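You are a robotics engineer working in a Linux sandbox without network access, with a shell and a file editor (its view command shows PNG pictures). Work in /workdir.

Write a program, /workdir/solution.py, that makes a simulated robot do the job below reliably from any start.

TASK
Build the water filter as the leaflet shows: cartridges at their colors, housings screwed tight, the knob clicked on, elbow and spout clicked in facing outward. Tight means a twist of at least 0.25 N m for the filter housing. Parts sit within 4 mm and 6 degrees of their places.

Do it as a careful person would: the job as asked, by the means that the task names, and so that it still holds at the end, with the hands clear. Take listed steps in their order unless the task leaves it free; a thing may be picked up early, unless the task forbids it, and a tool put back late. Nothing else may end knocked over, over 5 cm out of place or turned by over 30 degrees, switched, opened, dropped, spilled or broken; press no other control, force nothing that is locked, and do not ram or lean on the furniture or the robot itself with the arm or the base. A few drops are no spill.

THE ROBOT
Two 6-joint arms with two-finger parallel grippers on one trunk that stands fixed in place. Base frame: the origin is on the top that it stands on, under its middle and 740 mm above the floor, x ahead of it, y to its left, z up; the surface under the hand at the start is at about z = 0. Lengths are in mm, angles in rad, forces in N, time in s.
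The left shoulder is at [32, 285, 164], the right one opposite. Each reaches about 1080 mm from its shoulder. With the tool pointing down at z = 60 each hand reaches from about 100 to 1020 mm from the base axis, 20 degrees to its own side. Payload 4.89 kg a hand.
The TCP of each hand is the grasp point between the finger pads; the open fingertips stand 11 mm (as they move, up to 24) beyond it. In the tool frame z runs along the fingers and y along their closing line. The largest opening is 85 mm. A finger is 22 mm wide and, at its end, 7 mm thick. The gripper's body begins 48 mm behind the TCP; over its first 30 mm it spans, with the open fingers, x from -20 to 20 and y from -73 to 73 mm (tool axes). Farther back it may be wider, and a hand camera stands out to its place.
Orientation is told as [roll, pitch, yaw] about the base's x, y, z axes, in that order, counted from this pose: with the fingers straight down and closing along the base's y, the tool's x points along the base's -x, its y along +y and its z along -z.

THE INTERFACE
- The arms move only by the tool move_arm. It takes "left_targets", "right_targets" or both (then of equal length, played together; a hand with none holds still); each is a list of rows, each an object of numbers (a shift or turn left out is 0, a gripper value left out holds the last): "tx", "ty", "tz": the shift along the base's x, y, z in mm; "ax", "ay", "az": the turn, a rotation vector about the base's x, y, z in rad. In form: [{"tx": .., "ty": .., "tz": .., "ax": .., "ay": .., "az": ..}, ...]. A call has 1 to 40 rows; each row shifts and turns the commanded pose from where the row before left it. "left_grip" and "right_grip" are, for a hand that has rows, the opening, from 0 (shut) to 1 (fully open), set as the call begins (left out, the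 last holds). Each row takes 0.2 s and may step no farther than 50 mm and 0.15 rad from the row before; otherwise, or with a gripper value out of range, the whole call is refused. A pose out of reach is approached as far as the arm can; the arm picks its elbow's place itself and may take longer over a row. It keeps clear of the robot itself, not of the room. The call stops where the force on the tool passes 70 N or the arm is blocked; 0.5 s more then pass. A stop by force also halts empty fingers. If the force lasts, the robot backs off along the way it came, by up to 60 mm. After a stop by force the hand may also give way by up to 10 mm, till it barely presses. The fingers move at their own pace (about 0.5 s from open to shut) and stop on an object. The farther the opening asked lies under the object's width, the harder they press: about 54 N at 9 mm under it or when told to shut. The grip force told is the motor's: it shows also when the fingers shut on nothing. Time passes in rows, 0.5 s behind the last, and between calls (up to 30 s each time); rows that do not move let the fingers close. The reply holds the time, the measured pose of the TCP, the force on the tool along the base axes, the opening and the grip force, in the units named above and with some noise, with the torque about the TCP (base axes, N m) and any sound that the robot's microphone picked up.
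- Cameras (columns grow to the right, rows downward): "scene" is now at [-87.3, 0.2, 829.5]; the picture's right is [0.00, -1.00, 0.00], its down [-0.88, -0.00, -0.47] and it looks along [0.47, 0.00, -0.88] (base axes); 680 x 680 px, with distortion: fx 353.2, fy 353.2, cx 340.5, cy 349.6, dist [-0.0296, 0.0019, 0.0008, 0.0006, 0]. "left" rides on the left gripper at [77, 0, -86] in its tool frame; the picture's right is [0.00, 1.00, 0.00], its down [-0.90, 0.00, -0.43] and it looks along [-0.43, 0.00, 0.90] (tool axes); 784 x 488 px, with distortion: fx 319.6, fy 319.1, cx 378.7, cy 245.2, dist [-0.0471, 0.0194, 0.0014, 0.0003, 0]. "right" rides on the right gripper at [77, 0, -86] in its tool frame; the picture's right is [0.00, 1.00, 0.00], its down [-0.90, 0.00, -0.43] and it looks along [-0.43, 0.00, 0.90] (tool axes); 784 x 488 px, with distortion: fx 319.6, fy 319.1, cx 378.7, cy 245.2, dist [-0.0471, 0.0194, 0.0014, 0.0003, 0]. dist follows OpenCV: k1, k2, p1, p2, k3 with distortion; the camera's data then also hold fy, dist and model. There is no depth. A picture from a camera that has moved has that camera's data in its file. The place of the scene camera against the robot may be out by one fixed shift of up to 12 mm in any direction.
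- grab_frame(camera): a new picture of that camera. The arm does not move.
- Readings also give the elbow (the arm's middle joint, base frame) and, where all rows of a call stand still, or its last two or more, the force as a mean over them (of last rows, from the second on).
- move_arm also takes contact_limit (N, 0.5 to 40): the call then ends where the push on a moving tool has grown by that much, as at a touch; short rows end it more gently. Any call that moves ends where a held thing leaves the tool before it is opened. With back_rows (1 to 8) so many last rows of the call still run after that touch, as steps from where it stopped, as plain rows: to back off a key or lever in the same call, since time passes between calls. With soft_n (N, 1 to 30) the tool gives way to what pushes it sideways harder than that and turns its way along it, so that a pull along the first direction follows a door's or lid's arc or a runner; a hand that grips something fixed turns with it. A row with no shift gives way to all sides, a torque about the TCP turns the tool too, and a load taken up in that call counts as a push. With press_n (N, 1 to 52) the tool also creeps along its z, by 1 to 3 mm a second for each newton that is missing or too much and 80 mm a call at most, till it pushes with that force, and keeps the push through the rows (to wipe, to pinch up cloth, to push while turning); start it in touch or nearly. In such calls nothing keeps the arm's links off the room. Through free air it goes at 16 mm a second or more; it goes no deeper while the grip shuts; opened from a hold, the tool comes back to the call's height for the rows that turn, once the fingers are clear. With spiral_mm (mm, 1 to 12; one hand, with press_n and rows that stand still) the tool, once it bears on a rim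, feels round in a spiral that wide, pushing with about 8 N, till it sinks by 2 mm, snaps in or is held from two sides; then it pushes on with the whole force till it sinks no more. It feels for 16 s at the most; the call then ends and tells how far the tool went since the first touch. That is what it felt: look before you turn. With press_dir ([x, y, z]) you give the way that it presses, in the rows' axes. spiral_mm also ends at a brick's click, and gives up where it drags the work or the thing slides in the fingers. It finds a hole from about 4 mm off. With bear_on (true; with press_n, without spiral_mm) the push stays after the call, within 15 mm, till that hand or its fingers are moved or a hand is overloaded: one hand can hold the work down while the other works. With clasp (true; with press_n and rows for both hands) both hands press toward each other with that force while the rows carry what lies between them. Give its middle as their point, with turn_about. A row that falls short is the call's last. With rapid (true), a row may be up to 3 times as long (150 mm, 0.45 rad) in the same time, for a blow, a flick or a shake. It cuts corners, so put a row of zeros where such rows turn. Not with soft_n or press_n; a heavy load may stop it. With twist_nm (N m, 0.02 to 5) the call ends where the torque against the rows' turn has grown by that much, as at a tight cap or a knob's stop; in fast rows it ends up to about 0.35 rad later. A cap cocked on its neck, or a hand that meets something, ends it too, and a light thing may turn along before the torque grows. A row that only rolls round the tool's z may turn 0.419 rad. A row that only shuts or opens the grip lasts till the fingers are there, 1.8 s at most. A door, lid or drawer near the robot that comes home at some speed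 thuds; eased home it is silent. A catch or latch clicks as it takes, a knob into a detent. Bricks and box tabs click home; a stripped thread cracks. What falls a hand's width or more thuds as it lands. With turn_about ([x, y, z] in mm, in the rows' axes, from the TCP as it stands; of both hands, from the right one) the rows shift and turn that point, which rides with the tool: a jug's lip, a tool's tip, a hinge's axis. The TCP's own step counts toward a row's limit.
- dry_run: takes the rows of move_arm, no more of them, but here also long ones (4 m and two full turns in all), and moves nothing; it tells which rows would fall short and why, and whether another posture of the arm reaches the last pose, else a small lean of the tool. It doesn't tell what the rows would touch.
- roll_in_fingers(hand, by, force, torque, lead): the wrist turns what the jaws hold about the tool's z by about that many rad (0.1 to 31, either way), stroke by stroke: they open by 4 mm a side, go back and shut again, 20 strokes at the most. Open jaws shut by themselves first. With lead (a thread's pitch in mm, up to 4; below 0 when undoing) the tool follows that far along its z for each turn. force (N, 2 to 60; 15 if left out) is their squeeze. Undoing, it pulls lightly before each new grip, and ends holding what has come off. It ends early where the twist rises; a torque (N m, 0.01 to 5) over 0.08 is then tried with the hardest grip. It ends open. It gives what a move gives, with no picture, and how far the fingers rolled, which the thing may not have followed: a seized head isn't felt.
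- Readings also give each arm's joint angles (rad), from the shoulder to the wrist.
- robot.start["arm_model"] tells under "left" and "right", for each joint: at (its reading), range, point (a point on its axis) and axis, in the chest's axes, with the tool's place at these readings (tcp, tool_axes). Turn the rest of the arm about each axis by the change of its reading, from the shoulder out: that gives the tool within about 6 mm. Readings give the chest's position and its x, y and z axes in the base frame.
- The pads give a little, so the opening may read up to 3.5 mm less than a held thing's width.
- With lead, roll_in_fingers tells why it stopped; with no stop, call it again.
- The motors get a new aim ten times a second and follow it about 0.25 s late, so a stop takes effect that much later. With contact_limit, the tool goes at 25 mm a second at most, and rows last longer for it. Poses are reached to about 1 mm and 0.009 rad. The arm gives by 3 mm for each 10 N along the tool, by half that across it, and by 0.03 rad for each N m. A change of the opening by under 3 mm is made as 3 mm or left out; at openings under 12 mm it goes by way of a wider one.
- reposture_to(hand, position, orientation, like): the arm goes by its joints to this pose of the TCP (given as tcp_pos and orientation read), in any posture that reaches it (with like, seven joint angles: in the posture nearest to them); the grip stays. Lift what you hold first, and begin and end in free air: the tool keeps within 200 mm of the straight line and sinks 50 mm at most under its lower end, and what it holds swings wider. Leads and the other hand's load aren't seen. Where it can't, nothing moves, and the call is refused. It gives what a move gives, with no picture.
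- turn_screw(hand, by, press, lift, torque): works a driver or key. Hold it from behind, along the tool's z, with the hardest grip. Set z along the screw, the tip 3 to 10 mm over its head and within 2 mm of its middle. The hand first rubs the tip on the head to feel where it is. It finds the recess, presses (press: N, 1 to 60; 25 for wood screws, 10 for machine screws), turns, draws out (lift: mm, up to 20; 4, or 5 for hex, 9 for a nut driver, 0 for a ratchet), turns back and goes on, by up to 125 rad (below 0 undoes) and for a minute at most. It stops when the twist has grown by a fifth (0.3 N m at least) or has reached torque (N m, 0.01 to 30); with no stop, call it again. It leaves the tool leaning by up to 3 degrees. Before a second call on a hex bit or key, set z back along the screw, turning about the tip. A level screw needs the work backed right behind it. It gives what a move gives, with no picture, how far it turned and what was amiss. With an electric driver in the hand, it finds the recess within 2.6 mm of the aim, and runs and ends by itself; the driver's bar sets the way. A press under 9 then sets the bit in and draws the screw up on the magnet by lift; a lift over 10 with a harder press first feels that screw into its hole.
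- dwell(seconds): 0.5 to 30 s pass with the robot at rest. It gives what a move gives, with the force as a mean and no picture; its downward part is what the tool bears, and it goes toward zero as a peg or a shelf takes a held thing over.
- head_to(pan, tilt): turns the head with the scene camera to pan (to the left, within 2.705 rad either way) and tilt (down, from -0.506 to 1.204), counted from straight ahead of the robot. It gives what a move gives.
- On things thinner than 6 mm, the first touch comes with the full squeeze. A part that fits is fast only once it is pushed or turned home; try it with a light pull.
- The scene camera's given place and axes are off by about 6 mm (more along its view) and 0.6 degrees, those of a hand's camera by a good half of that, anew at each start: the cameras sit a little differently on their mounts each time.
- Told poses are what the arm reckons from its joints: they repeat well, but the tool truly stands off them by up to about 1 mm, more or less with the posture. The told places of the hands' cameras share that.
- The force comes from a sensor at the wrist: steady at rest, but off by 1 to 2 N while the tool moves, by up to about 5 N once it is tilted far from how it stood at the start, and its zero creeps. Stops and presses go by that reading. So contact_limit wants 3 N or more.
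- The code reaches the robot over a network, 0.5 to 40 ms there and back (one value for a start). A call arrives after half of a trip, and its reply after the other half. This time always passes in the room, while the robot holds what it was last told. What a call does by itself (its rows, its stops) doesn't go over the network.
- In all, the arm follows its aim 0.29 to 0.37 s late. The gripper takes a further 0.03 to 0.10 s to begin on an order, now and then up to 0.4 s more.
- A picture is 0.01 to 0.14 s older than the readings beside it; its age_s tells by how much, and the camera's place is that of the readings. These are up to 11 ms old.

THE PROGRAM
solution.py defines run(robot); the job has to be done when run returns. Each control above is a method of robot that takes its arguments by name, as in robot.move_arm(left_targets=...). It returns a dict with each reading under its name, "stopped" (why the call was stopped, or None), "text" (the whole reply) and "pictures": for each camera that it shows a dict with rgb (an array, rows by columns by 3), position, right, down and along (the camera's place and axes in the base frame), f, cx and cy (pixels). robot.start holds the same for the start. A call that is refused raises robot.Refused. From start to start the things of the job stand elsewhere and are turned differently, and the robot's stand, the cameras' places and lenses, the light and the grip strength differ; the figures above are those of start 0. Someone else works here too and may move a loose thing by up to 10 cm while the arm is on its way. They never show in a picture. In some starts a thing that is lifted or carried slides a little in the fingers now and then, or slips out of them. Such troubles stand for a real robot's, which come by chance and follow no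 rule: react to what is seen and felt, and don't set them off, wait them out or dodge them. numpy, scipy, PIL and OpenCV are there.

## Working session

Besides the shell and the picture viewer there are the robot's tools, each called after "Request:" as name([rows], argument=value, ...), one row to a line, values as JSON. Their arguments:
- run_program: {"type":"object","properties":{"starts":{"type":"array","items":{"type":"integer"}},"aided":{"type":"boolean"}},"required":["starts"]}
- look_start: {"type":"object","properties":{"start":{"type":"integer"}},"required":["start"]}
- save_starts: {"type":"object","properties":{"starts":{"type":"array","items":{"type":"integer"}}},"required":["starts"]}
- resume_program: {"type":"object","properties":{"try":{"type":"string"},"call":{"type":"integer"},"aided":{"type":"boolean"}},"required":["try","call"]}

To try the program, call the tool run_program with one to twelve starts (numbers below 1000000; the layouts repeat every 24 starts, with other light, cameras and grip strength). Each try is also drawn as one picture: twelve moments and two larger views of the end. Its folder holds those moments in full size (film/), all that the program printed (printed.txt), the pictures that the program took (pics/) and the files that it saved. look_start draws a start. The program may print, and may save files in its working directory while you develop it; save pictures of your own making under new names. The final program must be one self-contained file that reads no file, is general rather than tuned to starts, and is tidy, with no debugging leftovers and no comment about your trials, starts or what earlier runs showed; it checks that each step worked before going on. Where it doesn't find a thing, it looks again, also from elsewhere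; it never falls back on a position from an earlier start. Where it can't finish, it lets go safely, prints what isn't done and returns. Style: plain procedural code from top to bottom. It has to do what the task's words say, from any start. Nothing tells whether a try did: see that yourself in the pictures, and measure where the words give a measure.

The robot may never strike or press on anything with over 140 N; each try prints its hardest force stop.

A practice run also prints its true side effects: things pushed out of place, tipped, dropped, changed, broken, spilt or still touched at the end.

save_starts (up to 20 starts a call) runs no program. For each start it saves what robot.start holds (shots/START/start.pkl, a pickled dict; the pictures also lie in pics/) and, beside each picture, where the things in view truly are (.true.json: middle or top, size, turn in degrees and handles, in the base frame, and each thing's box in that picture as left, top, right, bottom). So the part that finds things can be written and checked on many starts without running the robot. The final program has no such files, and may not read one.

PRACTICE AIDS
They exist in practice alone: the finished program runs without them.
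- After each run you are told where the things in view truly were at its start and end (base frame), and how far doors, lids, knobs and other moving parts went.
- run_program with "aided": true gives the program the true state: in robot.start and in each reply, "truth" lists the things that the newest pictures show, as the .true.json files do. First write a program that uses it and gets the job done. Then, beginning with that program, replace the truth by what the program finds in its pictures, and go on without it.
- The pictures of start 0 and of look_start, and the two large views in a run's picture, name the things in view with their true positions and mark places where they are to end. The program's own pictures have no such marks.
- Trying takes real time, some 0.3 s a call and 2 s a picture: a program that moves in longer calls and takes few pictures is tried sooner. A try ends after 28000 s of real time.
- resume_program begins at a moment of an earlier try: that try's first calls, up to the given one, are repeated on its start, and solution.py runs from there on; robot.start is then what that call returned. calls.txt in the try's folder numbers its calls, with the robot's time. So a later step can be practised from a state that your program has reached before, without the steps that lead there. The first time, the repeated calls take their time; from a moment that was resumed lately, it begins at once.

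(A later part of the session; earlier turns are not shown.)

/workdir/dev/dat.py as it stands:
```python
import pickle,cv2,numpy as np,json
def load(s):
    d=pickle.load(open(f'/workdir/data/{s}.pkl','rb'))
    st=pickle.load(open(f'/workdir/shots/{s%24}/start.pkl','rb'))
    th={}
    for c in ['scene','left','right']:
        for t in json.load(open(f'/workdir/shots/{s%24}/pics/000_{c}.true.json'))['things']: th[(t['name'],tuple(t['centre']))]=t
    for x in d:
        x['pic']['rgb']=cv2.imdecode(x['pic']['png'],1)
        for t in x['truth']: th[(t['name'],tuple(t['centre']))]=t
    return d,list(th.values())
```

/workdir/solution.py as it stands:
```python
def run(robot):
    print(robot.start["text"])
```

```bash
cd /workdir && cat src/60_looking.py src/70_grasps.py
```

```text
# ---------------------------------------------------------------- looking round

# The loose things, the most striking ones first.
LOOSE = ["holder", "rest"] + 3 * ["housing"] + CARTRIDGES[::-1] + 3 * ["ring"] + ["elbow", "knob", "spout"]
# Where things may stand that have not been found yet.
UNSEEN = new_thing("unseen", solids=[block("", (160, -700, 0), (800, 700, 120)), block("", (380, -700, 0), (800, 700, 175))])
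# For the left hand: points on the table to look at, with the hand's heading; the right hand mirrors them.
SURVEY_VIEWS = [((240, 410), 1.57), ((500, 420), 0.4), ((420, 170), 0.0)]
SECOND_VIEWS = [((300, 540), 0.8), ((620, 380), -0.8), ((330, 270), -1.6), ((230, 30), 0.8)]
CALIBRATION_VIEWS = [(175, -2.2), (260, -0.8), (175, 0.8), (260, 2.2)]
BASE_PLAY = np.array([3, 3, 0.3, 0.001, 0.001, 0.02])
HELD_PLAY = np.array([0.3, 0.3, 0.3, 0.004, 0.004, 0.1])
SLID_PLAY = np.array([8, 0.4, 10, 0.004, 0.004, 0.004])
PIVOTED_PLAY = np.array([8, 0.4, 10, 0.004, 0.15, 0.004])
SEAT_PLAY = np.array([0.7, 0.7, 2, 0.02, 0.02, 0.2])
ASKEW_PLAY = np.array([3, 3, 5, 0.25, 0.25, 0])


def take_picture(job, camera):
    return read_picture(job, camera, job["robot"].grab_frame(camera=camera)["pictures"][camera])


def look_down_at(job, hand, point, distance, yaw):
    """A list with one picture of a point, from about this far and with about this heading; empty if there is no way."""
    tools, costs = [], []
    leans = [(0, 0)] + list(itertools.product((0.25, 0.5), circle(8)))
    for (lean, way), turn, farther in itertools.product(leans, (0, -0.5, 0.5, -1, 1, -2, 2), (0, 60)):
        leaning = pose(point, lean * np.array([np.cos(way), np.sin(way), 0]))
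        tools.append(backed(leaning @ spin(yaw + turn) @ DOWN, distance + farther))
        costs.append(2 * lean + abs(turn) + farther / 100)
    rooms = room(job, hand, joints_for(hand, np.array(tools)), job["opening"][hand])
    best = np.argmin(np.array(costs) + 10 * (rooms < 15) + 10 * (rooms < 5))
    if rooms[best] < 5:
        return []
    try:
        travel(job, hand, tools[best])
    except NoWay:
        return []
    return [take_picture(job, hand)]


def look_over_table(job, views):
    """Pictures of the table from both hands. Each survey looks from other sides."""
    pictures, middle = [], np.mean(job["table"], axis=0)[1]
    for hand in job["working hand"], OTHER[job["working hand"]]:
        for (x, y), yaw in views:
            pictures += look_down_at(job, hand, (x, middle + SIDE[hand] * y, 0), 230, SIDE[hand] * (yaw - 0.9 * job["surveys"]))
    return pictures


def calibrate(job, scene):
    """Learns from pictures of the base how the cameras sit on their mounts. Gives the pictures."""
    base, pictures = job["base"], []
    for hand in job["working hand"], OTHER[job["working hand"]]:
        for distance, yaw in CALIBRATION_VIEWS:
            pictures += look_down_at(job, hand, base["pose"][:3, 3] + DECK * UP, distance, SIDE[hand] * yaw)
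    views = [(picture, open_pixels(job, picture, [])) for picture in pictures]
    base["pose"] = best_pose(job, views, base, base["pose"][None], np.array([10, 10, 0, 0, 0, 0.03]))
    job["mounts"] = {camera: pose() for camera in job["mounts"]}
    met, count = fit_outline(job, pictures, base, ON_TABLE, cameras=list(SIDE), reaches=(14, 10, 8, 6, 4, 3, 2, 2))
    log("cal", met / (count + 5))
    if len(pictures) < 6 or np.sum(met < 0.25 * count) > 1:
        raise RuntimeError("the pictures of the base disagree")
    fit_outline(job, [scene], base, ON_TABLE / 1e4, cameras=["scene"], reaches=(10, 8, 5, 3, 2, 2))
    job["calibrated"] = True
    return pictures


def find_all(job, pictures):
    """Finds the leaflet, the base and all that is not on it. Gives the kinds of the parts that it misses."""
    for picture in pictures:
        mask_robot(job, picture)
    known, missing, kinds = [], [], list(LOOSE)
    for kind, _ in job["parts"]:
        kinds.remove(kind)
    for wanted in [new_thing("leaflet"), job["base"]] + [new_thing(kind) for kind in kinds]:
        thing = find_thing(job, pictures, wanted, known)
        if thing is None:
            missing.append(wanted["kind"])
        elif thing["kind"] == "leaflet":
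            known += [thing, new_thing("prop", thing["pose"] @ inverse(RESTING["leaflet"][0]))]
        else:
            wanted.update(thing)
            known.append(wanted)
    job["things"] = known
    return missing


def set_walls(job, scene):
    """Measures the table; there may be walls close behind it and beside it."""
    job["table"] = low, high = find_table(job, scene)
    job["walls"] = [new_thing("walls", solids=[block("", (high[0] + 20, -2000, -100), (2000, 2000, 2000)),
                                               block("", (-500, high[1] + 90, -100), (2000, 2000, 2000)),
                                               block("", (-500, -2000, -100), (2000, low[1] - 90, 2000))])]


def survey(job):
    """Finds the things: first roughly with the scene camera, then with the hands' cameras."""
    job["things"] = besides(job["things"], UNSEEN) + [UNSEEN]
    for hand in sorted(SIDE, key=lambda hand: -SIDE[hand] * tool_now(job, hand)[1, 3]):
        park(job, hand)
    pictures = [take_picture(job, "scene")]
    set_walls(job, pictures[0])
    missing = find_all(job, pictures)
    for views in SURVEY_VIEWS, SECOND_VIEWS:
        job["things"].append(UNSEEN)
        pictures += look_over_table(job, views)
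        if not job["calibrated"] and "base" not in missing:
            pictures += calibrate(job, pictures[0])
            set_walls(job, pictures[0])
        missing = find_all(job, pictures)
        if job["calibrated"] and not missing:
            break
    job["surveys"] += 1
    log("survey", missing)
    if set(missing) - {"holder", "rest"} or not job["calibrated"]:
        raise RuntimeError("not found: " + ", ".join(missing))


def set_parts(job, parts):
    """Notes which parts are on the base, as pairs of a kind and a pose in the base's frame."""
    job["parts"] = parts
    job["base"]["solids"] = SHAPES["base"] + [solid for kind, seat in parts for solid in moved(SHAPES[kind], seat)]


def with_parts(job, parts, gone=()):
    """A copy of the job in which these parts are on the base and some loose things are gone."""
    base = dict(job["base"])
    others = [thing for thing in job["things"] if not any(thing is other for other in (job["base"], *gone))]
    copy = dict(job, base=base, things=others + [base])
    set_parts(copy, parts)
    return copy


def look(job, hand, wide=False):
    """A hand's picture; if wide or needed, the scene camera's too. Follows the base, and finds it again if it was moved."""
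    pictures = [take_picture(job, camera) for camera in (hand, "scene")[:1 + wide]]
    base, held = job["base"], job["held"][hand]
    others = besides(job["things"], base)
    if held is not None:
        held["pose"] = tool_now(job, hand) @ held["in hand"]
        others.append(held)
    for searched in False, True:
        fitted = dict(base, pose=levelled(base["pose"], 0))
        met, count = fit_outline(job, pictures, fitted, BASE_PLAY, reaches=(6, 4, 2, 2), others=others)
        log("  base", met.round(), count, twist_of(inverse(levelled(base["pose"], 0)) @ fitted["pose"]) * (1, 1, 1, 1e3, 1e3, 1e3))
        if met.sum() > 0.25 * count.sum() + 10 and (wide or count.sum() > 200):
            base["pose"] = fitted["pose"]
            return pictures
        if not wide:
            return look(job, hand, wide=True)
        found = None if searched else find_thing(job, pictures, base, others)
        if found is None:
            raise RuntimeError("the base is not where it was")
        base.update(found)


def edge_share(job, pictures, thing, play, others, axes=None):
    """Fits a thing to the pictures, and tells what share of its outline then lies on edges."""
    met, count = fit_outline(job, pictures, thing, play, axes, reaches=(6, 4, 2, 2), others=others).sum(axis=1)
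    return met / (count + 5)


def locate(job, pictures, thing):
    """Measures a loose thing closely, and makes sure that nothing else has left its place."""
    for other in job["things"]:
        if other["kind"] not in LOOSE:
            continue
        others = besides(job["things"], other)
        views = [(picture, open_pixels(job, picture, others)) for picture in pictures]
        if other is thing:
            near = best_pose(job, views, thing, thing["pose"][None], np.array([5, 5, 0, 0, 0, 0.08]), count=150)
            best = best_by_edges(job, pictures, [dict(thing), dict(thing, pose=near)], others)
            if thing["kind"] == "housing":
                best = best_by_edges(job, pictures, [best, turned_round(best)], others)
            thing.update(best)
        colours, seen = quality(job, views, other)
        if other is thing or colours * seen < -0.2 * seen - 100:
            edges = edge_share(job, pictures, dict(other), ON_TABLE, others)
            log("  locate", other["kind"], other is thing, round(colours, 2), round(seen), round(edges, 2))
            if edges + max(colours, 0) < 0.4:
                raise RuntimeError("the %s is not where it was" % other["kind"])


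def locate_in_hand(job, hand, picture):
    """Measures how a part lies in the fingers, where it may have slid."""
    held, tool = job["held"][hand], tool_now(job, hand)
    picture = dict(picture, robot=picture["robot"][length(picture["robot"][:, :3] - tool[:3, 3]) < 100])
    mask_robot(job, picture)
    pads = backed(tool, -PAD_DEPTH)
    choices = [dict(held)]
    for play in SLID_PLAY, PIVOTED_PLAY:
        choices.append(dict(held, pose=best_outline(job, picture, held, play, pads)))
        fit_outline(job, [picture], choices[-1], play / 4, pads, reaches=(4, 3), others=job["things"])
    shares = [edge_share(job, [picture], choice, HELD_PLAY, job["things"], choice["pose"] @ pose(middle_of(held["solids"]) * UP))
              for choice in choices]
    best = np.argmax(np.subtract(shares, (0, 0.05, 0.12)))
    log("  held", np.array(shares), best, twist_of(inverse(pads) @ choices[best]["pose"] @ inverse(held["pose"]) @ pads) * (1, 1, 1, 57, 57, 57))
    held["pose"] = choices[best]["pose"]
    held["in hand"] = inverse(tool) @ held["pose"]


def newest_part(job):
    kind, seat = job["parts"][-1]
    return new_thing(kind, job["base"]["pose"] @ seat)


def reseat(job, seat):
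    set_parts(job, job["parts"][:-1] + [(job["parts"][-1][0], seat)])


def inspect(job, hand):
    """Measures the newest part on the base, notes its heading and gives its pose in the base's frame."""
    pictures = look(job, hand)
    part, (kind, seat) = newest_part(job), job["parts"][-1]
    others = with_parts(job, job["parts"][:-1])["things"]
    views = [(picture, picture["free"]) for picture in pictures]
    axes, play, choices = part["pose"], ANY_WAY if kind == "ring" else SEAT_PLAY, [part]
    if kind in FACING:
        choices.append(dict(part, pose=best_outline(job, pictures[0], part, SEAT_PLAY, axes, 1000)))
    if kind == "ring":
        choices.append(dict(part, pose=best_pose(job, views, part, raised(axes, 8)[None], ASKEW_PLAY)))
    shares = [edge_share(job, pictures, choice, play, others, axes) for choice in choices]
    log("  inspect", kind, np.array(shares), *[twist_of(inverse(axes) @ t["pose"]) * (1, 1, 1, 57, 57, 57) for t in choices])
    if max(shares) < 0.25:
        set_parts(job, job["parts"][:-1])
        raise RuntimeError("the %s is not on the base" % kind)
    found = inverse(job["base"]["pose"]) @ choices[np.argmax(shares)]["pose"]
    reseat(job, pose(seat[:3, 3], (0, 0, heading(found[:3, 0]))))
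    return found


# ---------------------------------------------------------------- choosing how to take a part and where to put it

def new_hold(point, width, leans=(0,), turns=None, tilt=0.0, cost=0.0, gap=18.0, squeeze=11.0):
    """A way to hold a part: the point of it between the pads, and its width there.

    The tool leans from the part's axis (tilted for a piece that lies across it) and stands round it by
    the given angles, by any if there are none. The fingers open by the gap and shut by the squeeze.
    """
    return dict(frame=pose(point) @ pitch(tilt), width=width, leans=leans, turns=turns, cost=cost,
                opening=width + gap, shut=max(width - squeeze, 0))


LEANS = (0, 0.35, 0.6, 0.8, 1.0, 1.2, 1.4, 1.57, 1.8, 2.05, 2.35)
SQUARE = (np.pi / 2, -np.pi / 2)
# The holds by which parts are brought to the base.
GRIPS = {"elbow": [new_hold((9.7, 0, 33), 40, LEANS[2:], SQUARE)],
         "ring": [new_hold((0, 0, 2.5), 7.3, (0, 0.17, -0.17, 0.27, -0.27, 0.37, -0.37), gap=12.7)],
         "housing": [new_hold((0, 0, 99), 53.6, LEANS)],
         "knob": [new_hold((0, 0, 16.5), 26.8, LEANS)],
         "spout": [new_hold((0, 0, 55), 16.8, LEANS[3:]), new_hold((0, 0, 72), 16.8, LEANS[3:], cost=1)]}
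GRIPS.update({kind: [new_hold((0, 0, 71), 36.4, LEANS, squeeze=9)] for kind in CARTRIDGES})
# Further holds that will do to move a part out of a tight spot.
SPARE_GRIPS = {"elbow": [new_hold((0, 0, 22.5), 45, LEANS[3:], SQUARE, np.pi / 2, 1, gap=14),
                         new_hold((0, 0, 13), 22, LEANS[6:9], SQUARE, cost=2, gap=14)],
               "housing": [new_hold((0, 0, height), 51.6, LEANS[3:], cost=1) for height in (38, 70)],
               "spout": [new_hold((0, 0, 34), 16.8, LEANS[5:], cost=1, gap=12),
                         new_hold((0, 0, 108), 8, LEANS[5:], cost=2, gap=14),
                         new_hold((33, 0, 156), 8, LEANS[5:], SQUARE, np.pi / 2, 3, gap=14)]}
SPARE_GRIPS.update({kind: [new_hold((0, 0, 45), 35.8, LEANS[3:], cost=1, squeeze=9)] for kind in CARTRIDGES})
# The holds from above on parts that stand on the base.
TOP_GRIPS = {"elbow": new_hold((0, 0, 33), 22, turns=(0,)), "housing": new_hold((0, 0, 104), 53.6),
             "spout": new_hold((-3, 0, 106), 8, turns=(0,), gap=20)}
# The heights over the table at which a part's foot first meets the base or what is on it, is let go, and ends.
SEATS = {"elbow": (SOCKET_TOP, 35.5, 32), "ring": (PEG_TOP, 60.8, DECK), "housing": (140, 44.5, 35),
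         "knob": (STEM_TOP, 32.5, DECK), "spout": (SOCKET_TOP, 35.5, 32)}
SEATS.update({kind: (PEG_TOP, 50, 50) for kind in CARTRIDGES})
RING_WALL, PAD_HALF, PAD_DEPTH = 23.3, 11.0, 13.0
HOVER, STAND_OFF, LIFT = 8.0, 90.0, 35.0
LEAST_ROOM, GOOD_ROOM, BEST_MERIT, FAIR_MERIT = 2.0, 7.0, 8.6, 7.0


def grasps(job, thing, hold):
    """The tool poses that take a thing by a hold, and how awkward each is."""
    frame, tip = thing["pose"] @ hold["frame"], fingertip(hold["width"])
    turns = circle(16) - heading(frame[:3, 0]) if hold["turns"] is None else hold["turns"]
    if abs(frame[2, 2]) < 0.7:
        upward = heading(frame[2, :3])
        turns = [upward for turn in turns if abs(wrapped(turn - upward)) < 0.35][:1]
    # A ring overhangs its rest, and is pinched where it lies on it.
    for rest in job["things"]:
        if (thing["kind"], rest["kind"]) == ("ring", "rest") and frame[2, 3] > 11.5 and not thing["leans"]:
            turns = heading(rest["pose"][:3, 1]) - heading(frame[:3, 0]) + circle(2)
    turn, lean, flip = np.array(list(itertools.product(turns, hold["leans"], circle(2)))).reshape(-1, 3).T
    if not len(turn):
        return np.zeros((0, 4, 4)), turn
    if thing["kind"] == "ring":
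        # Its wall is pinched by the very tips; by their lower end if the tool leans.
        leaning = frame @ spin(turn) @ pose((0, RING_WALL, 0)) @ pitch(lean) @ pose(np.outer(np.sign(lean), (-7.5, 0, 0)))
        return backed(leaning @ DOWN @ spin(flip), tip - 1.5), 40 * np.abs(lean)

    # A thin part is held near the pads' lower corner, which has to stay over the table.
    tools, height = frame @ spin(turn) @ pitch(lean) @ DOWN @ spin(flip), frame[2, 3] - 1.5
    across, along = np.abs(tools[:, 2, 0]) + 1e-6, np.abs(tools[:, 2, 2]) + 1e-6
    inset = np.minimum(height / 2 / across, PAD_HALF)
    depth = np.minimum((height - inset * across) / along, PAD_DEPTH)
    tools = tools @ pose(np.c_[(PAD_HALF - inset) * np.sign(tools[:, 2, 0]), 0 * depth, depth - tip])
    costs = hold["cost"] + 6 * (1 + tools[:, 2, 2]) + 2.5 * ((flip == 0) & (lean > 0.5))
    return tools[tools[:, 2, 2] < -0.33], costs[tools[:, 2, 2] < -0.33]


def room_along(job, hand, stations, opening, load=NO_LOAD, skip=()):
    """The least room on short ways. Each station holds one tool pose for each way."""
    joints = joints_for(hand, np.stack(stations, axis=1))
    smooth = np.all(np.abs(np.diff(joints, axis=1)) < 1.2, axis=(1, 2))
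    rooms = np.full(len(joints), -FAR)
    each = room(job, hand, joints[smooth].reshape(-1, 6), opening, load, skip, at_table=True)
    rooms[smooth] = each.reshape(-1, len(stations)).min(axis=1)
    return rooms


def room_to_take(job, hand, thing, tools, hold):
    """The room for coming to tool poses along the fingers, and for lifting from there."""
    if thing["kind"] == "ring":
        tools = backed(tools, 16)
    stations = [backed(tools, distance) for distance in (STAND_OFF, 55, 25, 0)]
    return np.minimum(room_along(job, hand, stations, hold["opening"]),
                      room_along(job, hand, [tools, raised(tools, LIFT)], hold["width"], skip=[thing]))


def merit_of(rooms, costs):
    return np.where(rooms < LEAST_ROOM, -np.inf, np.minimum(rooms, GOOD_ROOM) + 0.05 * rooms - costs)


def seats_at(job, kind, site):
    """Where a part may be let go at a site on the base: its poses, their costs, and from how high it is lowered."""
    first_touch, height, _ = SEATS[kind]
    turns = wrapped(circle(24))
    costs = np.zeros(len(turns))
    if kind in FACING:
        turns, costs = turns + FACING[kind], 0.8 * np.abs(turns)
    return dict(poses=job["base"]["pose"] @ pose(site + (height,)) @ spin(turns), costs=costs,
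                rise=first_touch + HOVER - height)


def place_merits(job, hand, held, places):
    """How good each of the places is for a part that lies so in the hand."""
    tools, opening = places["poses"] @ inverse(held["in hand"]), held["hold"]["opening"]
    load = load_spheres(held)
    # Only what stands out from a part's axis could meet its neighbours; a ring is let go close beside the peg.
    outer = load[length(carried(inverse(held["in hand"]), load[:, :3])[:, :2]) > 30]
    skip = [job["base"]] if held["kind"] == "ring" else []
    rooms = room_along(job, hand, [tools], opening, outer, skip)
    fit = (rooms >= LEAST_ROOM) & (tools[:, 2, 2] < 0.1)
    leaving = [backed(tools[fit], distance) for distance in (0, 30, 60, STAND_OFF)]
    coming = [raised(tools[fit], places["rise"] + height) for height in (0, LIFT)]
    rooms[~fit] = -FAR
    rooms[fit] = np.minimum.reduce([rooms[fit], room_along(job, hand, leaving, opening, skip=skip),
                                    room_along(job, hand, coming, held["hold"]["width"], load, skip) + 4])
    return merit_of(rooms, places["costs"] + 6 * (1 + tools[:, 2, 2]))


def picks_of(job, things, holds):
    """All ways to take one of the things by one of the holds, the best first."""
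    picks = []
    for hand, thing, hold in itertools.product(SIDE, things, holds):
        tools, costs = grasps(job, thing, hold)
        merits = merit_of(room_to_take(job, hand, thing, tools, hold), costs - SIDE[hand] * thing["pose"][1, 3] / 400)
        picks += [dict(merit=merit, hand=hand, thing=thing, hold=hold, tool=tool)
                  for merit, tool in zip(merits, tools) if merit > -np.inf]
    return sorted(picks, key=lambda pick: -pick["merit"])


def as_held(pick):
    return dict(pick["thing"], hold=pick["hold"], **{"in hand": inverse(pick["tool"]) @ pick["thing"]["pose"]})


def plan_move(job, picks, places):
    """The best of the picks for bringing its part to one of the places (or None), and the merit of both.

    The places keep their merits, for parts that lie alike in the hand.
    """
    best, plan, weighed = -np.inf, None, places.setdefault("weighed", {})
    for pick in picks:
        if pick["merit"] + BEST_MERIT < best:
            break
        held = as_held(pick)
        lie = held["in hand"][:3]
        alike = pick["hand"], *lie[:, 2].round(1), *lie[:, 3].round(-1), *lie[:, 0].round(1) * (held["kind"] in FACING)
        if alike not in weighed:
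            weighed[alike] = place_merits(job, pick["hand"], held, places).max()
        if pick["merit"] + weighed[alike] > best:
            best, plan = pick["merit"] + weighed[alike], pick
    return plan, best


def free_places(job, kind):
    """Poses in which a part could rest on clear spots of the table."""
    spots = table_grid((200, -440), (560, 441), 20).reshape(-1, 3)
    clearance = gaps_to(job["things"], np.insert(spots + 15 * UP, 3, 0, axis=1), far=130.0)
    merits, poses = clearance - 0.08 * length(spots - (380, 0, 0)), []
    for _ in range(3):
        spot = spots[np.argmax(merits)]
        merits[length(spots - spot) < 150] = -np.inf
        for way in RESTING[kind][-1:] if kind == "ring" else RESTING[kind][:2]:
            centred = shifted(way, carried(way, middle_of(SHAPES[kind]))[0] * (-1, -1, 0))
            poses += list(pose(spot) @ spin(circle(8)) @ centred)
    return dict(poses=np.array(poses), costs=np.zeros(len(poses)), rise=20.0)


def better_places(job, later, kind, seats):
    """Free places, each costing what it lacks for bringing a part from there to the seats when the job is as later."""
    places = free_places(job, kind)
    for i, place in enumerate(places["poses"]):
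        picks = picks_of(later, [new_thing(kind, place)], GRIPS[kind])
        places["costs"][i] = 2 * BEST_MERIT - plan_move(later, picks, seats)[1]
    return places


def plan_stroke(job, hold, turn):
    """The hand and tool pose that turn the newest part on the base farthest toward a turn, and how far."""
    part, without = newest_part(job), with_parts(job, job["parts"][:-1])
    angles = np.linspace(0, turn, int(abs(turn) / 0.25) + 2)
    swept = (part["pose"] @ spin(angles) @ inverse(part["pose"]))[:, None] @ grasps(job, part, hold)[0]
    strokes = []
    for hand in SIDE:
        stations = [backed(swept, distance).reshape(-1, 4, 4) for distance in (0, 45, STAND_OFF)]
        rooms = room_along(without, hand, stations, hold["opening"]).reshape(swept.shape[:2])
        rooms[1:][np.abs(np.diff(joints_for(hand, swept)[..., 5], axis=0)) > 1] = -FAR
        merits = merit_of(np.minimum.accumulate(rooms), 2 * (hand != job["working hand"]) - 6 * np.abs(angles)[:, None])
        far, start = np.unravel_index(np.argmax(merits), merits.shape)
        strokes.append((merits.max(), hand, swept[0, start], angles[far]))
    merit, *stroke = max(strokes, key=lambda stroke: stroke[0])
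    if merit == -np.inf:
        raise RuntimeError("no hand gets at the %s from above" % part["kind"])
    return stroke
```

```bash
cd /workdir && cat src/80_handling.py src/90_steps.py dev/shim.py dev/mk.sh
```

```text
# ---------------------------------------------------------------- taking parts and putting them down

def feel_way(job, hand, goal, step=1.2, limit=5):
    """Goes slowly toward a pose until something is touched. Tells how far short of it the tool is."""
    move(job, hand, [goal], step, contact_limit=limit)
    log("  feel", (tool_now(job, hand) - goal)[:3, 3], job["reading"][hand + "_force"], (job["reading"]["stopped"] or "")[:40])
    return length((tool_now(job, hand) - goal)[:3, 3])


def come_near(job, hand, tool, opening):
    grip(job, hand, opening)
    travel(job, hand, backed(tool, STAND_OFF))


def let_go(job, hand, opening):
    grip(job, hand, opening)
    job["held"][hand] = None
    go_straight(job, hand, backed(job["aim"][hand], STAND_OFF), within=5)


def grasp_like(job, thing, hold, tool):
    """The tool pose for a hold that is like one planned before the thing was measured anew; None if none is."""
    tools = [other for other in grasps(job, thing, hold)[0] if apart(other, tool) < 15]
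    return min(tools, key=lambda other: apart(other, tool), default=None)


def close_on(job, hand, kind, hold, tool):
    """Comes to a tool pose along the fingers and shuts them on a part."""
    if kind == "ring":
        # It only stays between fingertips that are just clear of what it lies on.
        go_straight(job, hand, backed(tool, 7), within=0.8)
        short = feel_way(job, hand, backed(tool, -5), 0.4, 3.5) - 5
        go_straight(job, hand, raised(tool_now(job, hand), 0.9), within=0.35)
    else:
        go_straight(job, hand, backed(tool, 32), within=0.8)
        short = feel_way(job, hand, tool, 3)
    if short > 3:
        raise RuntimeError("something is in the way to the " + kind)
    width = grip(job, hand, hold["shut"])
    log("  closed", kind, width, job["reading"][hand + "_finger_force"])
    if abs(width - hold["width"]) > 3.5:
        raise RuntimeError("the fingers missed the " + kind)


def fetch(job, things, holds, places):
    """Takes up the one of the things that can best be brought to one of the places. Gives the hand."""
    for _ in range(4):
        pick = plan_move(job, picks_of(job, things, holds), places)[0]
        if pick is None:
            break
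        hand, thing, hold = pick["hand"], pick["thing"], pick["hold"]
        log("fetch", thing["kind"], hand, thing["pose"][:3, 3], "lie", as_held(pick)["in hand"][:3, 2], "merit", round(pick["merit"], 1))
        come_near(job, hand, pick["tool"], hold["opening"])
        locate(job, look(job, hand, wide=True), thing)
        tool = grasp_like(job, thing, hold, pick["tool"])
        if tool is not None and room_to_take(job, hand, thing, tool[None], hold)[0] > 0.5:
            close_on(job, hand, thing["kind"], hold, tool)
            thing.update(as_held(dict(pick, tool=tool)), leans=False)
            job["held"][hand], job["things"] = thing, besides(job["things"], thing)
            go_straight(job, hand, raised(tool, LIFT), step=8)
            return hand
    raise RuntimeError("there is no way to take the " + things[0]["kind"])


def still_holds(job, hand):
    held = job["held"][hand]
    return held is not None and abs(job["reading"][hand + "_gripper_width"] - held["hold"]["width"]) < 4


def carry_over(job, hand, places):
    """Carries the held part over the best of the places, and gives that place."""
    held = job["held"][hand]
    merits = place_merits(job, hand, held, places)
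    if merits.max() == -np.inf:
        raise RuntimeError("there is no room to put down the " + held["kind"])
    place = places["poses"][np.argmax(merits)]
    travel(job, hand, raised(place, places["rise"] + LIFT) @ inverse(held["in hand"]))
    if not still_holds(job, hand):
        raise RuntimeError("the %s has slipped out" % held["kind"])
    return place


def put_on_table(job, hand, places):
    held, place = job["held"][hand], carry_over(job, hand, places)
    locate_in_hand(job, hand, look(job, hand)[0])
    go_straight(job, hand, raised(place, 15) @ inverse(held["in hand"]))
    feel_way(job, hand, raised(place, -3) @ inverse(held["in hand"]), 0.7, 3.5)
    held["pose"] = place
    job["things"].append(held)
    let_go(job, hand, held["hold"]["opening"])


def line_up(job, hand, site, height):
    """Holds the part upright over a site, its foot at a height. False if that is not near where it is."""
    held = job["held"][hand]
    for _ in range(4):
        locate_in_hand(job, hand, look(job, hand)[0])
        seat = levelled(held["pose"], held["pose"][2, 3])
        seat[:2, 3] = carried(job["base"]["pose"], (*site, 0))[0, :2]
        if apart(seat @ inverse(held["in hand"]), tool_now(job, hand)) > 15:
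            return False
        seat[2, 3] = height
        miss = apart(seat, held["pose"])
        log("  line up", (seat - held["pose"])[:3, 3])
        go_straight(job, hand, seat @ inverse(held["in hand"]), within=0.5, step=8)
        if miss < (1.2 if held["kind"] == "ring" else 2.5):
            break
    return True


def put_on_base(job, hand, site):
    """Lowers the held part to its site. Where it meets a rim, it is raised and tried a little to one side."""
    held = job["held"][hand]
    kind, (first_touch, height, end_height) = held["kind"], SEATS[held["kind"]]
    carry_over(job, hand, seats_at(job, kind, site))
    for aside in [(0, 0), (0, 0)] + list(1.4 * np.c_[np.cos(2 * circle(7)), np.sin(2 * circle(7))]):
        if not line_up(job, hand, np.add(site, aside), first_touch + HOVER):
            carry_over(job, hand, seats_at(job, kind, site))
            continue
        hover = job["aim"][hand]
        if feel_way(job, hand, raised(hover, height - first_touch - HOVER), 1.0, 14 if kind in FACING else 8) < 3:
            if kind != "ring" or line_up(job, hand, site, height):
                break
        go_straight(job, hand, hover, step=5)
    else:
        raise RuntimeError("the %s does not go into its place" % kind)
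    turn = heading((inverse(job["base"]["pose"]) @ held["pose"])[:3, 0])
    set_parts(job, job["parts"] + [(kind, pose(site + (end_height if kind == "ring" else height,), (0, 0, turn)))])
    let_go(job, hand, 13 if kind == "ring" else held["hold"]["opening"])


def get_clear(job):
    """Puts down what the working hand holds, opens it and draws it back from whatever it is at."""
    hand = job["working hand"]
    if still_holds(job, hand):
        try:
            feel_way(job, hand, raised(tool_now(job, hand), 20), 4, 15)
            put_on_table(job, hand, free_places(job, job["held"][hand]["kind"]))
        except (RuntimeError, job["robot"].Refused):
            feel_way(job, hand, raised(tool_now(job, hand), -tool_now(job, hand)[2, 3]), 2)
    job["held"][hand] = None
    grip(job, hand, min(job["reading"][hand + "_gripper_width"] + 14, FULL_OPENING))
    for _ in range(3):
        if room(job, hand, joints_now(job, hand)[None], job["opening"][hand])[0] < 25 and tool_now(job, hand)[2, 3] < 200:
            feel_way(job, hand, backed(tool_now(job, hand), 30), 5, 15)


# ---------------------------------------------------------------- fastening the parts

TIGHT_TWIST, LEAST_TWIST = 0.6, 0.42


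def come_over(job, hold, turn=0.0):
    """Brings a hand over the newest part and measures that. Gives the hand, its pose for the hold and how far it can turn."""
    for _ in range(3):
        hand, tool, reach = plan_stroke(job, hold, turn)
        come_near(job, hand, tool, hold["opening"])
        inspect(job, hand)
        tool = grasp_like(job, newest_part(job), hold, tool)
        if tool is not None:
            return hand, tool, reach
    raise RuntimeError("the %s does not stay where it is" % job["parts"][-1][0])


def turn_part(job, hand, angle, step, **options):
    """Turns the hand with the newest part about that part's axis. Tells why it was stopped, if it was."""
    axes, before = newest_part(job)["pose"], tool_now(job, hand)
    angles = np.linspace(0, angle, int(abs(angle) / step) + 2)
    goals = axes @ spin(np.r_[angles[1:], angle, angle]) @ inverse(axes) @ job["aim"][hand]
    stopped = move(job, hand, goals, **options)
    reseat(job, job["parts"][-1][1] @ spin(turn_between(before, tool_now(job, hand))[2]))
    log("  turn", round(angle, 2), (tool_now(job, hand) - before)[:3, 3], job["reading"][hand + "_force"], job["reading"][hand + "_torque"], (stopped or "")[:40])
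    return stopped


def touch_top(job):
    """Sets shut fingertips on the top of the newest part. Gives the hand and how far the TCP is over the part's foot."""
    top = bounds(SHAPES[job["parts"][-1][0]])[1][2]
    hand, tool, _ = come_over(job, new_hold((0, 0, top + PAD_DEPTH), 0, gap=0))
    go_straight(job, hand, backed(tool, 14), within=0.8)
    feel_way(job, hand, backed(tool, -14), 0.8)
    return hand, top + fingertip(0)


def settle_ring(job):
    """Looks whether the newest ring lies flat round its boss. If not, fingertips spread it off the boss's top and press it down."""
    for _ in range(4):
        found = inspect(job, job["working hand"])
        if found[2, 3] < DECK + 2.5 and found[2, 2] > np.cos(0.16):
            return
        reseat(job, levelled(job["parts"][-1][1], DECK) @ spin(heading(found[:3, 2]) - heading(job["parts"][-1][1][:3, 0])))
        hand, tool, _ = come_over(job, new_hold((0, 0, 50), 47, turns=SQUARE[:1], gap=0))
        over_boss = raised(tool, BOSS_TOP + 1 + fingertip(22) - tool[2, 3])
        if found[2, 3] + RING_WALL * length(found[:2, 2]) > BOSS_TOP - 3:
            grip(job, hand, 16)
            go_straight(job, hand, raised(over_boss, 25), within=0.6)
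            feel_way(job, hand, over_boss)
            grip(job, hand, 30)
        go_straight(job, hand, raised(over_boss, 15), within=0.6)
        grip(job, hand, 47)
        feel_way(job, hand, raised(tool, DECK + 5.5 + fingertip(47) - tool[2, 3]), limit=10)
        let_go(job, hand, 47)
    raise RuntimeError("a ring does not lie flat")


def facing_error(job):
    kind, seat = job["parts"][-1]
    return wrapped(FACING[kind] - heading(seat[:3, 0]))


def turn_outward(job):
    kind = job["parts"][-1][0]
    hold = TOP_GRIPS[kind]
    for _ in range(6):
        hand, tool, reach = come_over(job, hold, facing_error(job))
        log("facing", round(57.3 * facing_error(job), 1), round(57.3 * reach))
        if abs(facing_error(job)) < 0.03:
            return
        close_on(job, hand, kind, hold, tool)
        turn_part(job, hand, np.clip(facing_error(job), -abs(reach) - 0.05, abs(reach) + 0.05), 0.1, twist_nm=0.3)
        let_go(job, hand, hold["opening"])
    raise RuntimeError("the %s does not turn outward" % kind)


def click_in(job):
    """Turns the newest part outward if it has a facing, and presses it ever harder until it is heard to snap."""
    kind = job["parts"][-1][0]
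    if kind in FACING:
        turn_outward(job)
    if kind == "spout":
        hand, tool, _ = come_over(job, TOP_GRIPS[kind])
        close_on(job, hand, kind, TOP_GRIPS[kind], tool)
        over_foot = tool[2, 3] - job["parts"][-1][1][2, 3]
    else:
        hand, over_foot = touch_top(job)
    for force in 20, 35, 50:
        move(job, hand, [job["aim"][hand]] * 10, press_n=force)
        snapped = "heard: snap" in job["reading"]["text"]
        foot = tool_now(job, hand)[2, 3] - over_foot
        log("press", force, snapped, round(foot, 2), job["reading"][hand + "_force"])
        if snapped:
            break
    let_go(job, hand, TOP_GRIPS[kind]["opening"] if kind == "spout" else 0)
    if not snapped and foot > SEATS[kind][2] + 0.8:
        raise RuntimeError("the %s does not click in" % kind)
    reseat(job, levelled(job["parts"][-1][1], SEATS[kind][2]))
    inspect(job, hand)
    if kind in FACING and abs(facing_error(job)) > 0.09:
        print("The %s faces %.0f degrees aside." % (kind, np.degrees(facing_error(job))))


def screw_stroke(job, turn):
    """Turns the housing as far as one hold allows, pressing lightly. Tells whether its twist rose."""
    hold = TOP_GRIPS["housing"]
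    hand, tool, reach = come_over(job, hold, turn)
    close_on(job, hand, "housing", hold, tool)
    stopped = turn_part(job, hand, reach, 0.1, press_n=8, twist_nm=0.15 if turn < 0 else 1.0)
    seat = job["parts"][-1][1]
    height = seat[2, 3] + tool_now(job, hand)[2, 3] - tool[2, 3]
    reseat(job, levelled(seat, np.clip(height, SEATS["housing"][2], SEATS["housing"][1])))
    let_go(job, hand, hold["opening"])
    return bool(stopped)


def screw_tight(job):
    """Screws the housing down clockwise, makes sure that it is at the deck, and tightens it in small steps."""
    for _ in range(14):
        if screw_stroke(job, -6.0):
            hand, over_foot = touch_top(job)
            foot = tool_now(job, hand)[2, 3] - over_foot
            log("housing foot", round(foot, 2))
            let_go(job, hand, 0)
            reseat(job, levelled(job["parts"][-1][1], foot))
            if foot < SEATS["housing"][2] + 2.5:
                break
            # It has caught askew.
            screw_stroke(job, 3.0)
    else:
        raise RuntimeError("the housing does not screw down")
    hold = TOP_GRIPS["housing"]
    hand, tool, reach = come_over(job, hold, -0.8)
    at_rest, twist = job["reading"][hand + "_torque"][2], 0.0
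    close_on(job, hand, "housing", hold, tool)
    for _ in range(int(-reach / 0.02)):
        turn_part(job, hand, -0.02, 0.03, press_n=16)
        twist = max(twist, job["reading"][hand + "_torque"][2] - at_rest)
        if twist > TIGHT_TWIST:
            break
    let_go(job, hand, hold["opening"])
    if twist < LEAST_TWIST:
        raise RuntimeError("the housing does not get tight")


# ---------------------------------------------------------------- the job

STEPS = ([("elbow", INLET)] + [("ring", boss) for boss in BOSSES] + list(zip(CARTRIDGES, BOSSES))
         + [("housing", boss) for boss in BOSSES] + [("knob", STEM), ("spout", OUTLET)])


def things_like(job, kind):
    return [thing for thing in job["things"] if thing["kind"] == kind]


def make_way(job):
    """Moves each part to a better spot now that could not be brought well to the base when its turn comes."""
    parts, gone = list(job["parts"]), []
    for kind, site in STEPS[len(parts):]:
        later = with_parts(job, parts, gone)
        things, seats = things_like(later, kind), seats_at(later, kind, site)
        pick, merit = plan_move(later, picks_of(later, things, GRIPS[kind]), seats)
        gone.append(pick and pick["thing"])
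        if merit < FAIR_MERIT:
            holds, places = GRIPS[kind] + SPARE_GRIPS.get(kind, []), better_places(job, later, kind, seats)
            if plan_move(job, picks_of(job, things, holds), places)[1] > merit + 3:
                log("shift", kind, merit)
                hand = fetch(job, things, holds, places)
                gone[-1] = job["held"][hand]
                put_on_table(job, hand, places)
        parts.append((kind, pose(site + (SEATS[kind][2],)) @ spin(FACING.get(kind, 0))))


def new_job(robot):
    job = dict(robot=robot, reading=robot.start, things=[], base=new_thing("base"), parts=[], calibrated=False, surveys=0,
               mounts={camera: pose() for camera in ("scene", *SIDE)}, tints={}, held=dict.fromkeys(SIDE))
    job["opening"] = {hand: robot.start[hand + "_gripper_width"] for hand in SIDE}
    job["aim"] = {hand: tool_now(job, hand) for hand in SIDE}
    # Until the table has been seen: where there may be walls and the leaflet.
    job["walls"] = [new_thing("walls", solids=[block("", (775, -2000, -100), (2000, 2000, 2000)),
                                               block("", (-500, 640, -100), (2000, 2000, 2000)),
                                               block("", (600, -400, 0), (800, 400, 270))])]
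    job["self margin"], job["working hand"] = 10, "left"
    return job


def run(robot):
    job, done = new_job(robot), 0
    watch(job)
    for _ in range(8):
        try:
            survey(job)
            make_way(job)
            for kind, site in STEPS[done:]:
                log("== step", done, kind, job["reading"]["t"])
                if len(job["parts"]) == done:
                    hand = fetch(job, things_like(job, kind), GRIPS[kind], seats_at(job, kind, site))
                    put_on_base(job, hand, site)
                if kind == "ring":
                    settle_ring(job)
                elif kind in CARTRIDGES:
                    inspect(job, job["working hand"])
                elif kind == "housing":
                    screw_tight(job)
                else:
                    click_in(job)
                done += 1
            break
        except (RuntimeError, robot.Refused) as trouble:
            print("Trouble: %s. Looking again." % trouble)
            log("TROUBLE", trouble, job["reading"]["text"][-300:])
            get_clear(job)
    for hand in job["working hand"], OTHER[job["working hand"]]:
        try:
            park(job, hand)
        except (RuntimeError, robot.Refused) as trouble:
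            print("The %s arm stays where it is: %s." % (hand, trouble))
    print("Not done: " + ", ".join(kind for kind, _ in STEPS[done:]) if STEPS[done:] else "The filter is built.")


np.set_printoptions(precision=2, suppress=True, linewidth=250)
import pickle, time
DEV = dict(calls=0, truth={}, t0=time.time())
def log(*a):
    with open('log.txt', 'a') as f: print('%4d' % DEV['calls'], *a, file=f)
    if DEV.get('job') and str(a[0]).startswith(('== step', 'TROUBLE', 'fetch')):
        pickle.dump({k: v for k, v in DEV['job'].items() if k not in ('robot', 'reading')}, open('job%d.pkl' % DEV['calls'], 'wb'))
class Watched:
    def __init__(s, r): s.r = r; s.Refused = r.Refused; s.start = r.start
    def __getattr__(s, n):
        def f(**k):
            DEV['calls'] += 1
            r = getattr(s.r, n)(**k)
            for t in r.get('truth') or []: DEV['truth'].setdefault(t['name'], {})[t.get('id', tuple(t['centre']))] = t
            if n == 'grab_frame':
                p = dict(r['pictures'][k['camera']]); p.pop('rgb')
                with open('frames.pkl', 'ab') as g: pickle.dump(dict(call=DEV['calls'], camera=k['camera'], pic=p, truth=r.get('truth'), before={a: b for a, b in DEV['job']['reading'].items() if a not in ('pictures', 'truth', 'text', 'arm_model')}, job={a: DEV['job'][a] for a in ('mounts', 'tints', 'parts', 'held', 'base')}, things=[(t['kind'], t['pose']) for t in DEV['job']['things']]), g)
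            if 'heard' in r.get('text', ''): log('   HEARD', r['text'][r['text'].index('heard'):][:60].replace('\n', ' '))
            return r
        return f
def watch(job):
    DEV['job'] = job; job['robot'] = Watched(job['robot'])
cd /workdir; cat src/*.py dev/shim.py $1 > solution.py; python3 -m pyflakes solution.py 2>/dev/null; python3 -c "import ast;ast.parse(open('solution.py').read())"
```

```bash
cd /workdir && ls runs | tail -20 && ls dev view data | head -150 && cat dev/p1.py dev/load.py dev/vlib.py dev/rp.py
```

```text
034_start8
034_start9
035_start13
035_start14
035_start15
035_start16
035_start17
035_start18
035_start19
035_start20
035_start22
035_start23
036_start18
037_start18
038_start18
039_start0
039_start2
039_start4
039_start7
040_start2
data:
0.pkl
1.pkl
10.pkl
11.pkl
12.pkl
13.pkl
14.pkl
15.pkl
16.pkl
17.pkl
18.pkl
19.pkl
2.pkl
20.pkl
21.pkl
22.pkl
23.pkl
3.pkl
4.pkl
5.pkl
6.pkl
7.pkl
8.pkl
9.pkl
coarse.pkl
colours.pkl
found.pkl
free.pkl
mounts.pkl

dev:
basefit.pkl
cam.py
dat.py
fit0.py
load.py
mk.sh
mon.sh
mont.py
p1.py
p2.py
p3.py
p4.py
r1.py
r10.py
r2.py
r3.py
r4.py
r5.py
r6.py
r7.py
r8.py
r9.py
recal.py
rp.py
shim.py
t1.py
t10.py
t2.py
t3.py
t4.py
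t5.py
t6.py
t7.py
t8.py
t9.py
tab.py
top.py
v1.py
v10.py
v11.py
v12.py
v13.py
v14.py
v15.py
v2.py
v3.py
v4.py
v5.py
v6.py
v7.py
v8.py
v9.py
vlib.py
x1.py
x2.py
x3.py
x4.py
x5.py
xlib.py

view:
a.png
all0.png
all1.png
all2.png
all3.png
b.png
c.png
mon.txt
mounts.pkl
r8.txt
exec(open('/workdir/dev/vlib.py').read())
R=pickle.load(open('/workdir/data/found.pkl','rb'))
def setup(s):
    job=fakejob();job['mounts'],K,job['table']=R[s];job['things']=[dict(k,solids=SHAPES[k['kind']]) for k in K];job['base']=job['things'][1];set_parts(job,[])
    low,high=job['table']
    job["walls"] = [new_thing("walls", solids=[block("", (high[0] + 20, -2000, -100), (2000, 2000, 2000)),block("", (-500, high[1] + 90, -100), (2000, 2000, 2000)),block("", (-500, -2000, -100), (2000, low[1] - 90, 2000))])]
    return job
SEQ=[('elbow',INLET)]+[('ring',b) for b in BOSSES]+list(zip(CARTRIDGES,BOSSES))+[('housing',b) for b in BOSSES]+[('knob',STEM),('spout',OUTLET)]
def one(s):
    job=setup(s);out=[];t0=time.time();parts=[];gone=[]
    def desc(p):
        ih=as_held(p)['in hand'];return '%s%d%s'%(p['hand'][0].upper(),round(np.degrees(np.arccos(np.clip(-ih[2,2],-1,1)))),'t' if ih[0,2]>.1 else '')
    for k,site in SEQ:
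        later=with_parts(job,parts,gone)
        th=[t for t in later['things'] if t['kind']==k];seats=seats_at(later,k,site);pick,m=plan_move(later,picks_of(later,th,GRIPS[k]),seats)
        if m<FAIR_MERIT:
            p2,pl=plan_shift(job,later,th,seats,m+3)
            if p2 is None: out.append('**%s %.0f NOSHIFT(%d)**'%(k[:3],m,np.isfinite(pl['costs']).sum()));pick=pick or dict(thing=th[0])
            else:
                ms=place_merits(job,p2['hand'],as_held(p2),pl);i=np.argmax(ms);pick=p2
                out.append('[%s %.0f->%.0f %s h%s pm%.0f]'%(k[:3],m,3*BEST_MERIT-pl['costs'][i],desc(p2),p2['hold']['frame'][:3,3].round().astype(int).tolist()[2],p2['merit']));p2['thing']['pose']=pl['poses'][i]
        elif m<11: out.append('%s%s/%.0f'%(k[:2],desc(pick),m))
        gone.append(pick['thing']);parts=parts+[(k,pose(site+(SEATS[k][2],))@spin(FACING.get(k,0)))]
    return '%d %.0fs '%(s,time.time()-t0)+' '.join(out)
if __name__=='__main__':
    import multiprocessing as mp
    with mp.Pool(2) as pool:
        for txt in pool.imap(one,list(map(int,sys.argv[1:])) or range(24)): print(txt,flush=True)
import glob,sys,pickle
for _f in sorted(glob.glob('/workdir/src/*.py')): exec(compile(open(_f).read(),_f,'exec'))
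np.set_printoptions(precision=2, suppress=True, linewidth=170)
D=np.radians
def log(*a): pass
exec(open('/workdir/dev/load.py').read())
sys.path.insert(0,'/workdir/dev')
from dat import load
import time
KIND={'water filter base':'base','seal ring':'ring','white filter cartridge':'white cartridge','black filter cartridge':'black cartridge','green filter cartridge':'green cartridge','filter housing':'housing','inlet elbow':'elbow','flow knob':'knob','filter spout':'spout','water filter leaflet':'leaflet','spout holder':'holder','seal rest':'rest'}
def fakejob():
    job=dict(things=[],walls=[],opening=dict(left=85,right=85),held=dict(left=None,right=None),mounts={c:pose() for c in('scene','left','right')},tints={})
    job['self margin']=10
    return job
def pics_of(job,d):
    out=[]
    for x in d:
        job['reading']=x['before'];p=read_picture(job,x['camera'],x['pic']);p['tag']=x['tag'];p['reading']=x['before'];out.append(p)
    return out
def truth_pose(t):
    k=KIND[t['name']];c=t['centre']
    if k=='leaflet': return pose(c[:2]+[0],(0,0,D(t['yaw'])))@pose((0,-96,4.7),(-.524,0,0))
    return pose(c[:2]+[t['foot_top_z'][0]],(0,0,D(t['yaw'])))
def drawn(job,p,things,scale=2,crop=None,mask=False,others=()):
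    im=np.clip(p['smooth'][:,:,::-1]*1.3,0,255).astype(np.uint8)
    if mask: im[~p['free']]=im[~p['free']]//2+np.uint8([60,0,60])
    im=cv2.resize(im,None,fx=scale,fy=scale,interpolation=cv2.INTER_CUBIC);U=[]
    for t in things:
        P,q,n,w=match_outline(job,p,t,[o for o in others if o is not t],2)
        u=pixels_of(p,carried(inverse(camera_pose(job,p))@t['pose'],P));r=((u-q)*n).sum(1);U.append(u)
        for a,b,c in zip(u,r,w): cv2.circle(im,tuple((((a+.5)*scale-.5)*16).astype(int).tolist()),14,(255,80,0) if c<.2 else (0,255,0) if abs(b)<.6 else (0,0,255),-1,cv2.LINE_AA,4)
    if crop:
        U=np.vstack(U);c=((U.min(0)+U.max(0))/2*scale).astype(int) if len(U) else np.array([0,0])
        im=cv2.getRectSubPix(im,crop,(float(c[0]),float(c[1])))
    return im
def sheet(ims,cols,name='a'):
    H=max(i.shape[0] for i in ims);W=max(i.shape[1] for i in ims)
    ims=[cv2.copyMakeBorder(i,0,H-i.shape[0],0,W-i.shape[1],0) for i in ims]
    while len(ims)%cols: ims.append(np.zeros_like(ims[0]))
    cv2.imwrite('/workdir/view/'+name+'.png',np.vstack([np.hstack(ims[i:i+cols]) for i in range(0,len(ims),cols)]))
exec(open('/workdir/dev/vlib.py').read())
import os,copy
def frames(run):
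    run=glob.glob('/workdir/runs/%s*'%run)[0];F=[]
    with open(run+'/frames.pkl','rb') as f:
        while True:
            try: x=pickle.load(f)
            except EOFError: break
            x['run']=run;F.append(x)
    names=sorted((int(n.split('_')[0]),n) for n in os.listdir(run+'/pics') if n.endswith('.png') and not n.startswith('000'))
    for x,(i,n) in zip(F,names): x['file']=run+'/pics/'+n;assert x['camera'] in n,(x['call'],n)
    return {x['call']:x for x in F}
RECAL=pickle.load(open('/workdir/view/mounts.pkl','rb'))
def job_at(x):
    job=fakejob();job.update(copy.deepcopy(x['job']));job['reading']=x['before']
    job['things']=[job['base'] if k=='base' else new_thing(k,p) for k,p in x['things'] if k!='unseen']
    set_parts(job,job['parts']);job['mounts']=copy.deepcopy(RECAL.get(x['run'],job['mounts']))
    for u in job['held'].values():
        if u: u['solids']=SHAPES[u['kind']]
    job['table']=np.array([0,-600.]),np.array([740,600.])
    return job
def pic_at(job,x):
    return read_picture(job,x['camera'],dict(x['pic'],rgb=cv2.imread(x['file'])[:,:,::-1].copy()))
def look_at(F,c):
    x=F[c];job=job_at(x);P=[pic_at(job,x)]
    if c+1 in F: P.append(pic_at(job,F[c+1]))
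    h=x['camera'];held=job['held'].get(h)
    if held is not None: held['pose']=tool_now(job,h)@held['in hand']
    return job,P,h,held
def truth_of(x,name): return [t for t in x['truth'] or [] if name in t['name']]
```

```bash
cd /workdir && ls runs/039_start7 runs/039_start7/film && cat runs/039_start7/printed.txt | head -30 && grep -E "== step|TROUBLE|shift|survey|press|foot|facing|fetch" runs/039_start7/log.txt
```

```text
runs/039_start7:
calls.txt
film
film.png
frames.pkl
job101.pkl
job166.pkl
job196.pkl
job212.pkl
job228.pkl
job256.pkl
job280.pkl
job304.pkl
job329.pkl
job33.pkl
job413.pkl
job503.pkl
job595.pkl
job629.pkl
job693.pkl
job716.pkl
log.txt
pics
printed.txt
solution.py

runs/039_start7/film:
00_0s.png
01_45s.png
02_147s.png
03_233s.png
04_323s.png
05_465s.png
06_633s.png
07_786s.png
08_872s.png
09_1078s.png
10_1446s.png
11_1628s.png
Trouble: the right arm was stopped on its way. Looking again.
Trouble: the spout does not go into its place. Looking again.
The filter is built.
  33 survey []
  33 == step 0 elbow 75.2
  33 fetch elbow right [ 533.46 -347.38   11.  ] lie [ 0.93 -0.   -0.36] merit 5.4
  67 facing 107.0 101
  77 facing 3.5 4
  86 facing -0.5 0
  95 press 20 False 32.26 [-1.5, -1.5, 20.8]
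  96 press 35 False 32.46 [-4.0, -4.4, 34.2]
  97 press 50 True 31.26 [-7.0, -10.6, 49.7]
 101 == step 1 ring 220.5
 101 fetch ring left [ 273.76 -350.73   12.  ] lie [-0. -0. -1.] merit 6.9
 166 == step 2 ring 315.1
 166 fetch ring left [ 265.52 -434.99   12.01] lie [ 0.  0. -1.] merit 6.7
 196 == step 3 ring 362.4
 196 fetch ring right [ 256.66 -518.89   12.  ] lie [ 0.17 -0.   -0.99] merit 2.3
 212 TROUBLE the right arm was stopped on its way joints allow a turn about the tool's z of: [2.793, -3.316]
 228 survey []
 228 == step 3 ring 430.5
 228 fetch ring right [ 358.17 -446.04    0.02] lie [-0. -0. -1.] merit 8.9
 256 == step 4 white cartridge 498.5
 256 fetch white cartridge right [177.9   60.81   0.  ] lie [-0. -0. -1.] merit 7.3
 280 == step 5 black cartridge 537.8
 280 fetch black cartridge right [119.25 194.87   0.  ] lie [-0. -0. -1.] merit 7.0
 304 == step 6 green cartridge 577.3
 304 fetch green cartridge left [236.97 213.41   0.01] lie [-0.34 -0.   -0.94] merit 7.6
 329 == step 7 housing 625.6
 329 fetch housing left [432.14 147.63  27.86] lie [-0.72  0.   -0.7 ] merit 6.1
 400 housing foot 34.21
 413 == step 8 housing 839.8
 413 fetch housing right [396.43 283.51  27.89] lie [-0.99 -0.   -0.17] merit 6.2
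 489 housing foot 34.21
 503 == step 9 housing 1065.0
 503 fetch housing left [271.89  80.57  27.86] lie [-0.72 -0.   -0.7 ] merit 5.9
 581 housing foot 34.11
 595 == step 10 knob 1297.7
 595 fetch knob right [ 453.31 -267.68   -0.01] lie [ 0.34  0.   -0.94] merit 7.8
 624 press 20 False 30.84 [-1.6, 0.1, 19.5]
 625 press 35 True 29.64 [-7.8, -1.4, 35.1]
 629 == step 11 spout 1361.9
 629 fetch spout right [ 611.04 -402.79   14.69] lie [-0.72  0.   -0.7 ] merit 6.4
 693 TROUBLE the spout does not go into its place 2
 716 survey []
 716 == step 11 spout 1534.4
 716 fetch spout left [401.99  40.13  14.7 ] lie [-0.72 -0.   -0.7 ] merit 5.5
 739 facing 1.1 1
 746 press 20 False 35.23 [-1.1, 0.8, 19.9]
 747 press 35 True 30.13 [-4.1, 3.8, 32.0]
```

View /workdir/runs/039_start7/film.png

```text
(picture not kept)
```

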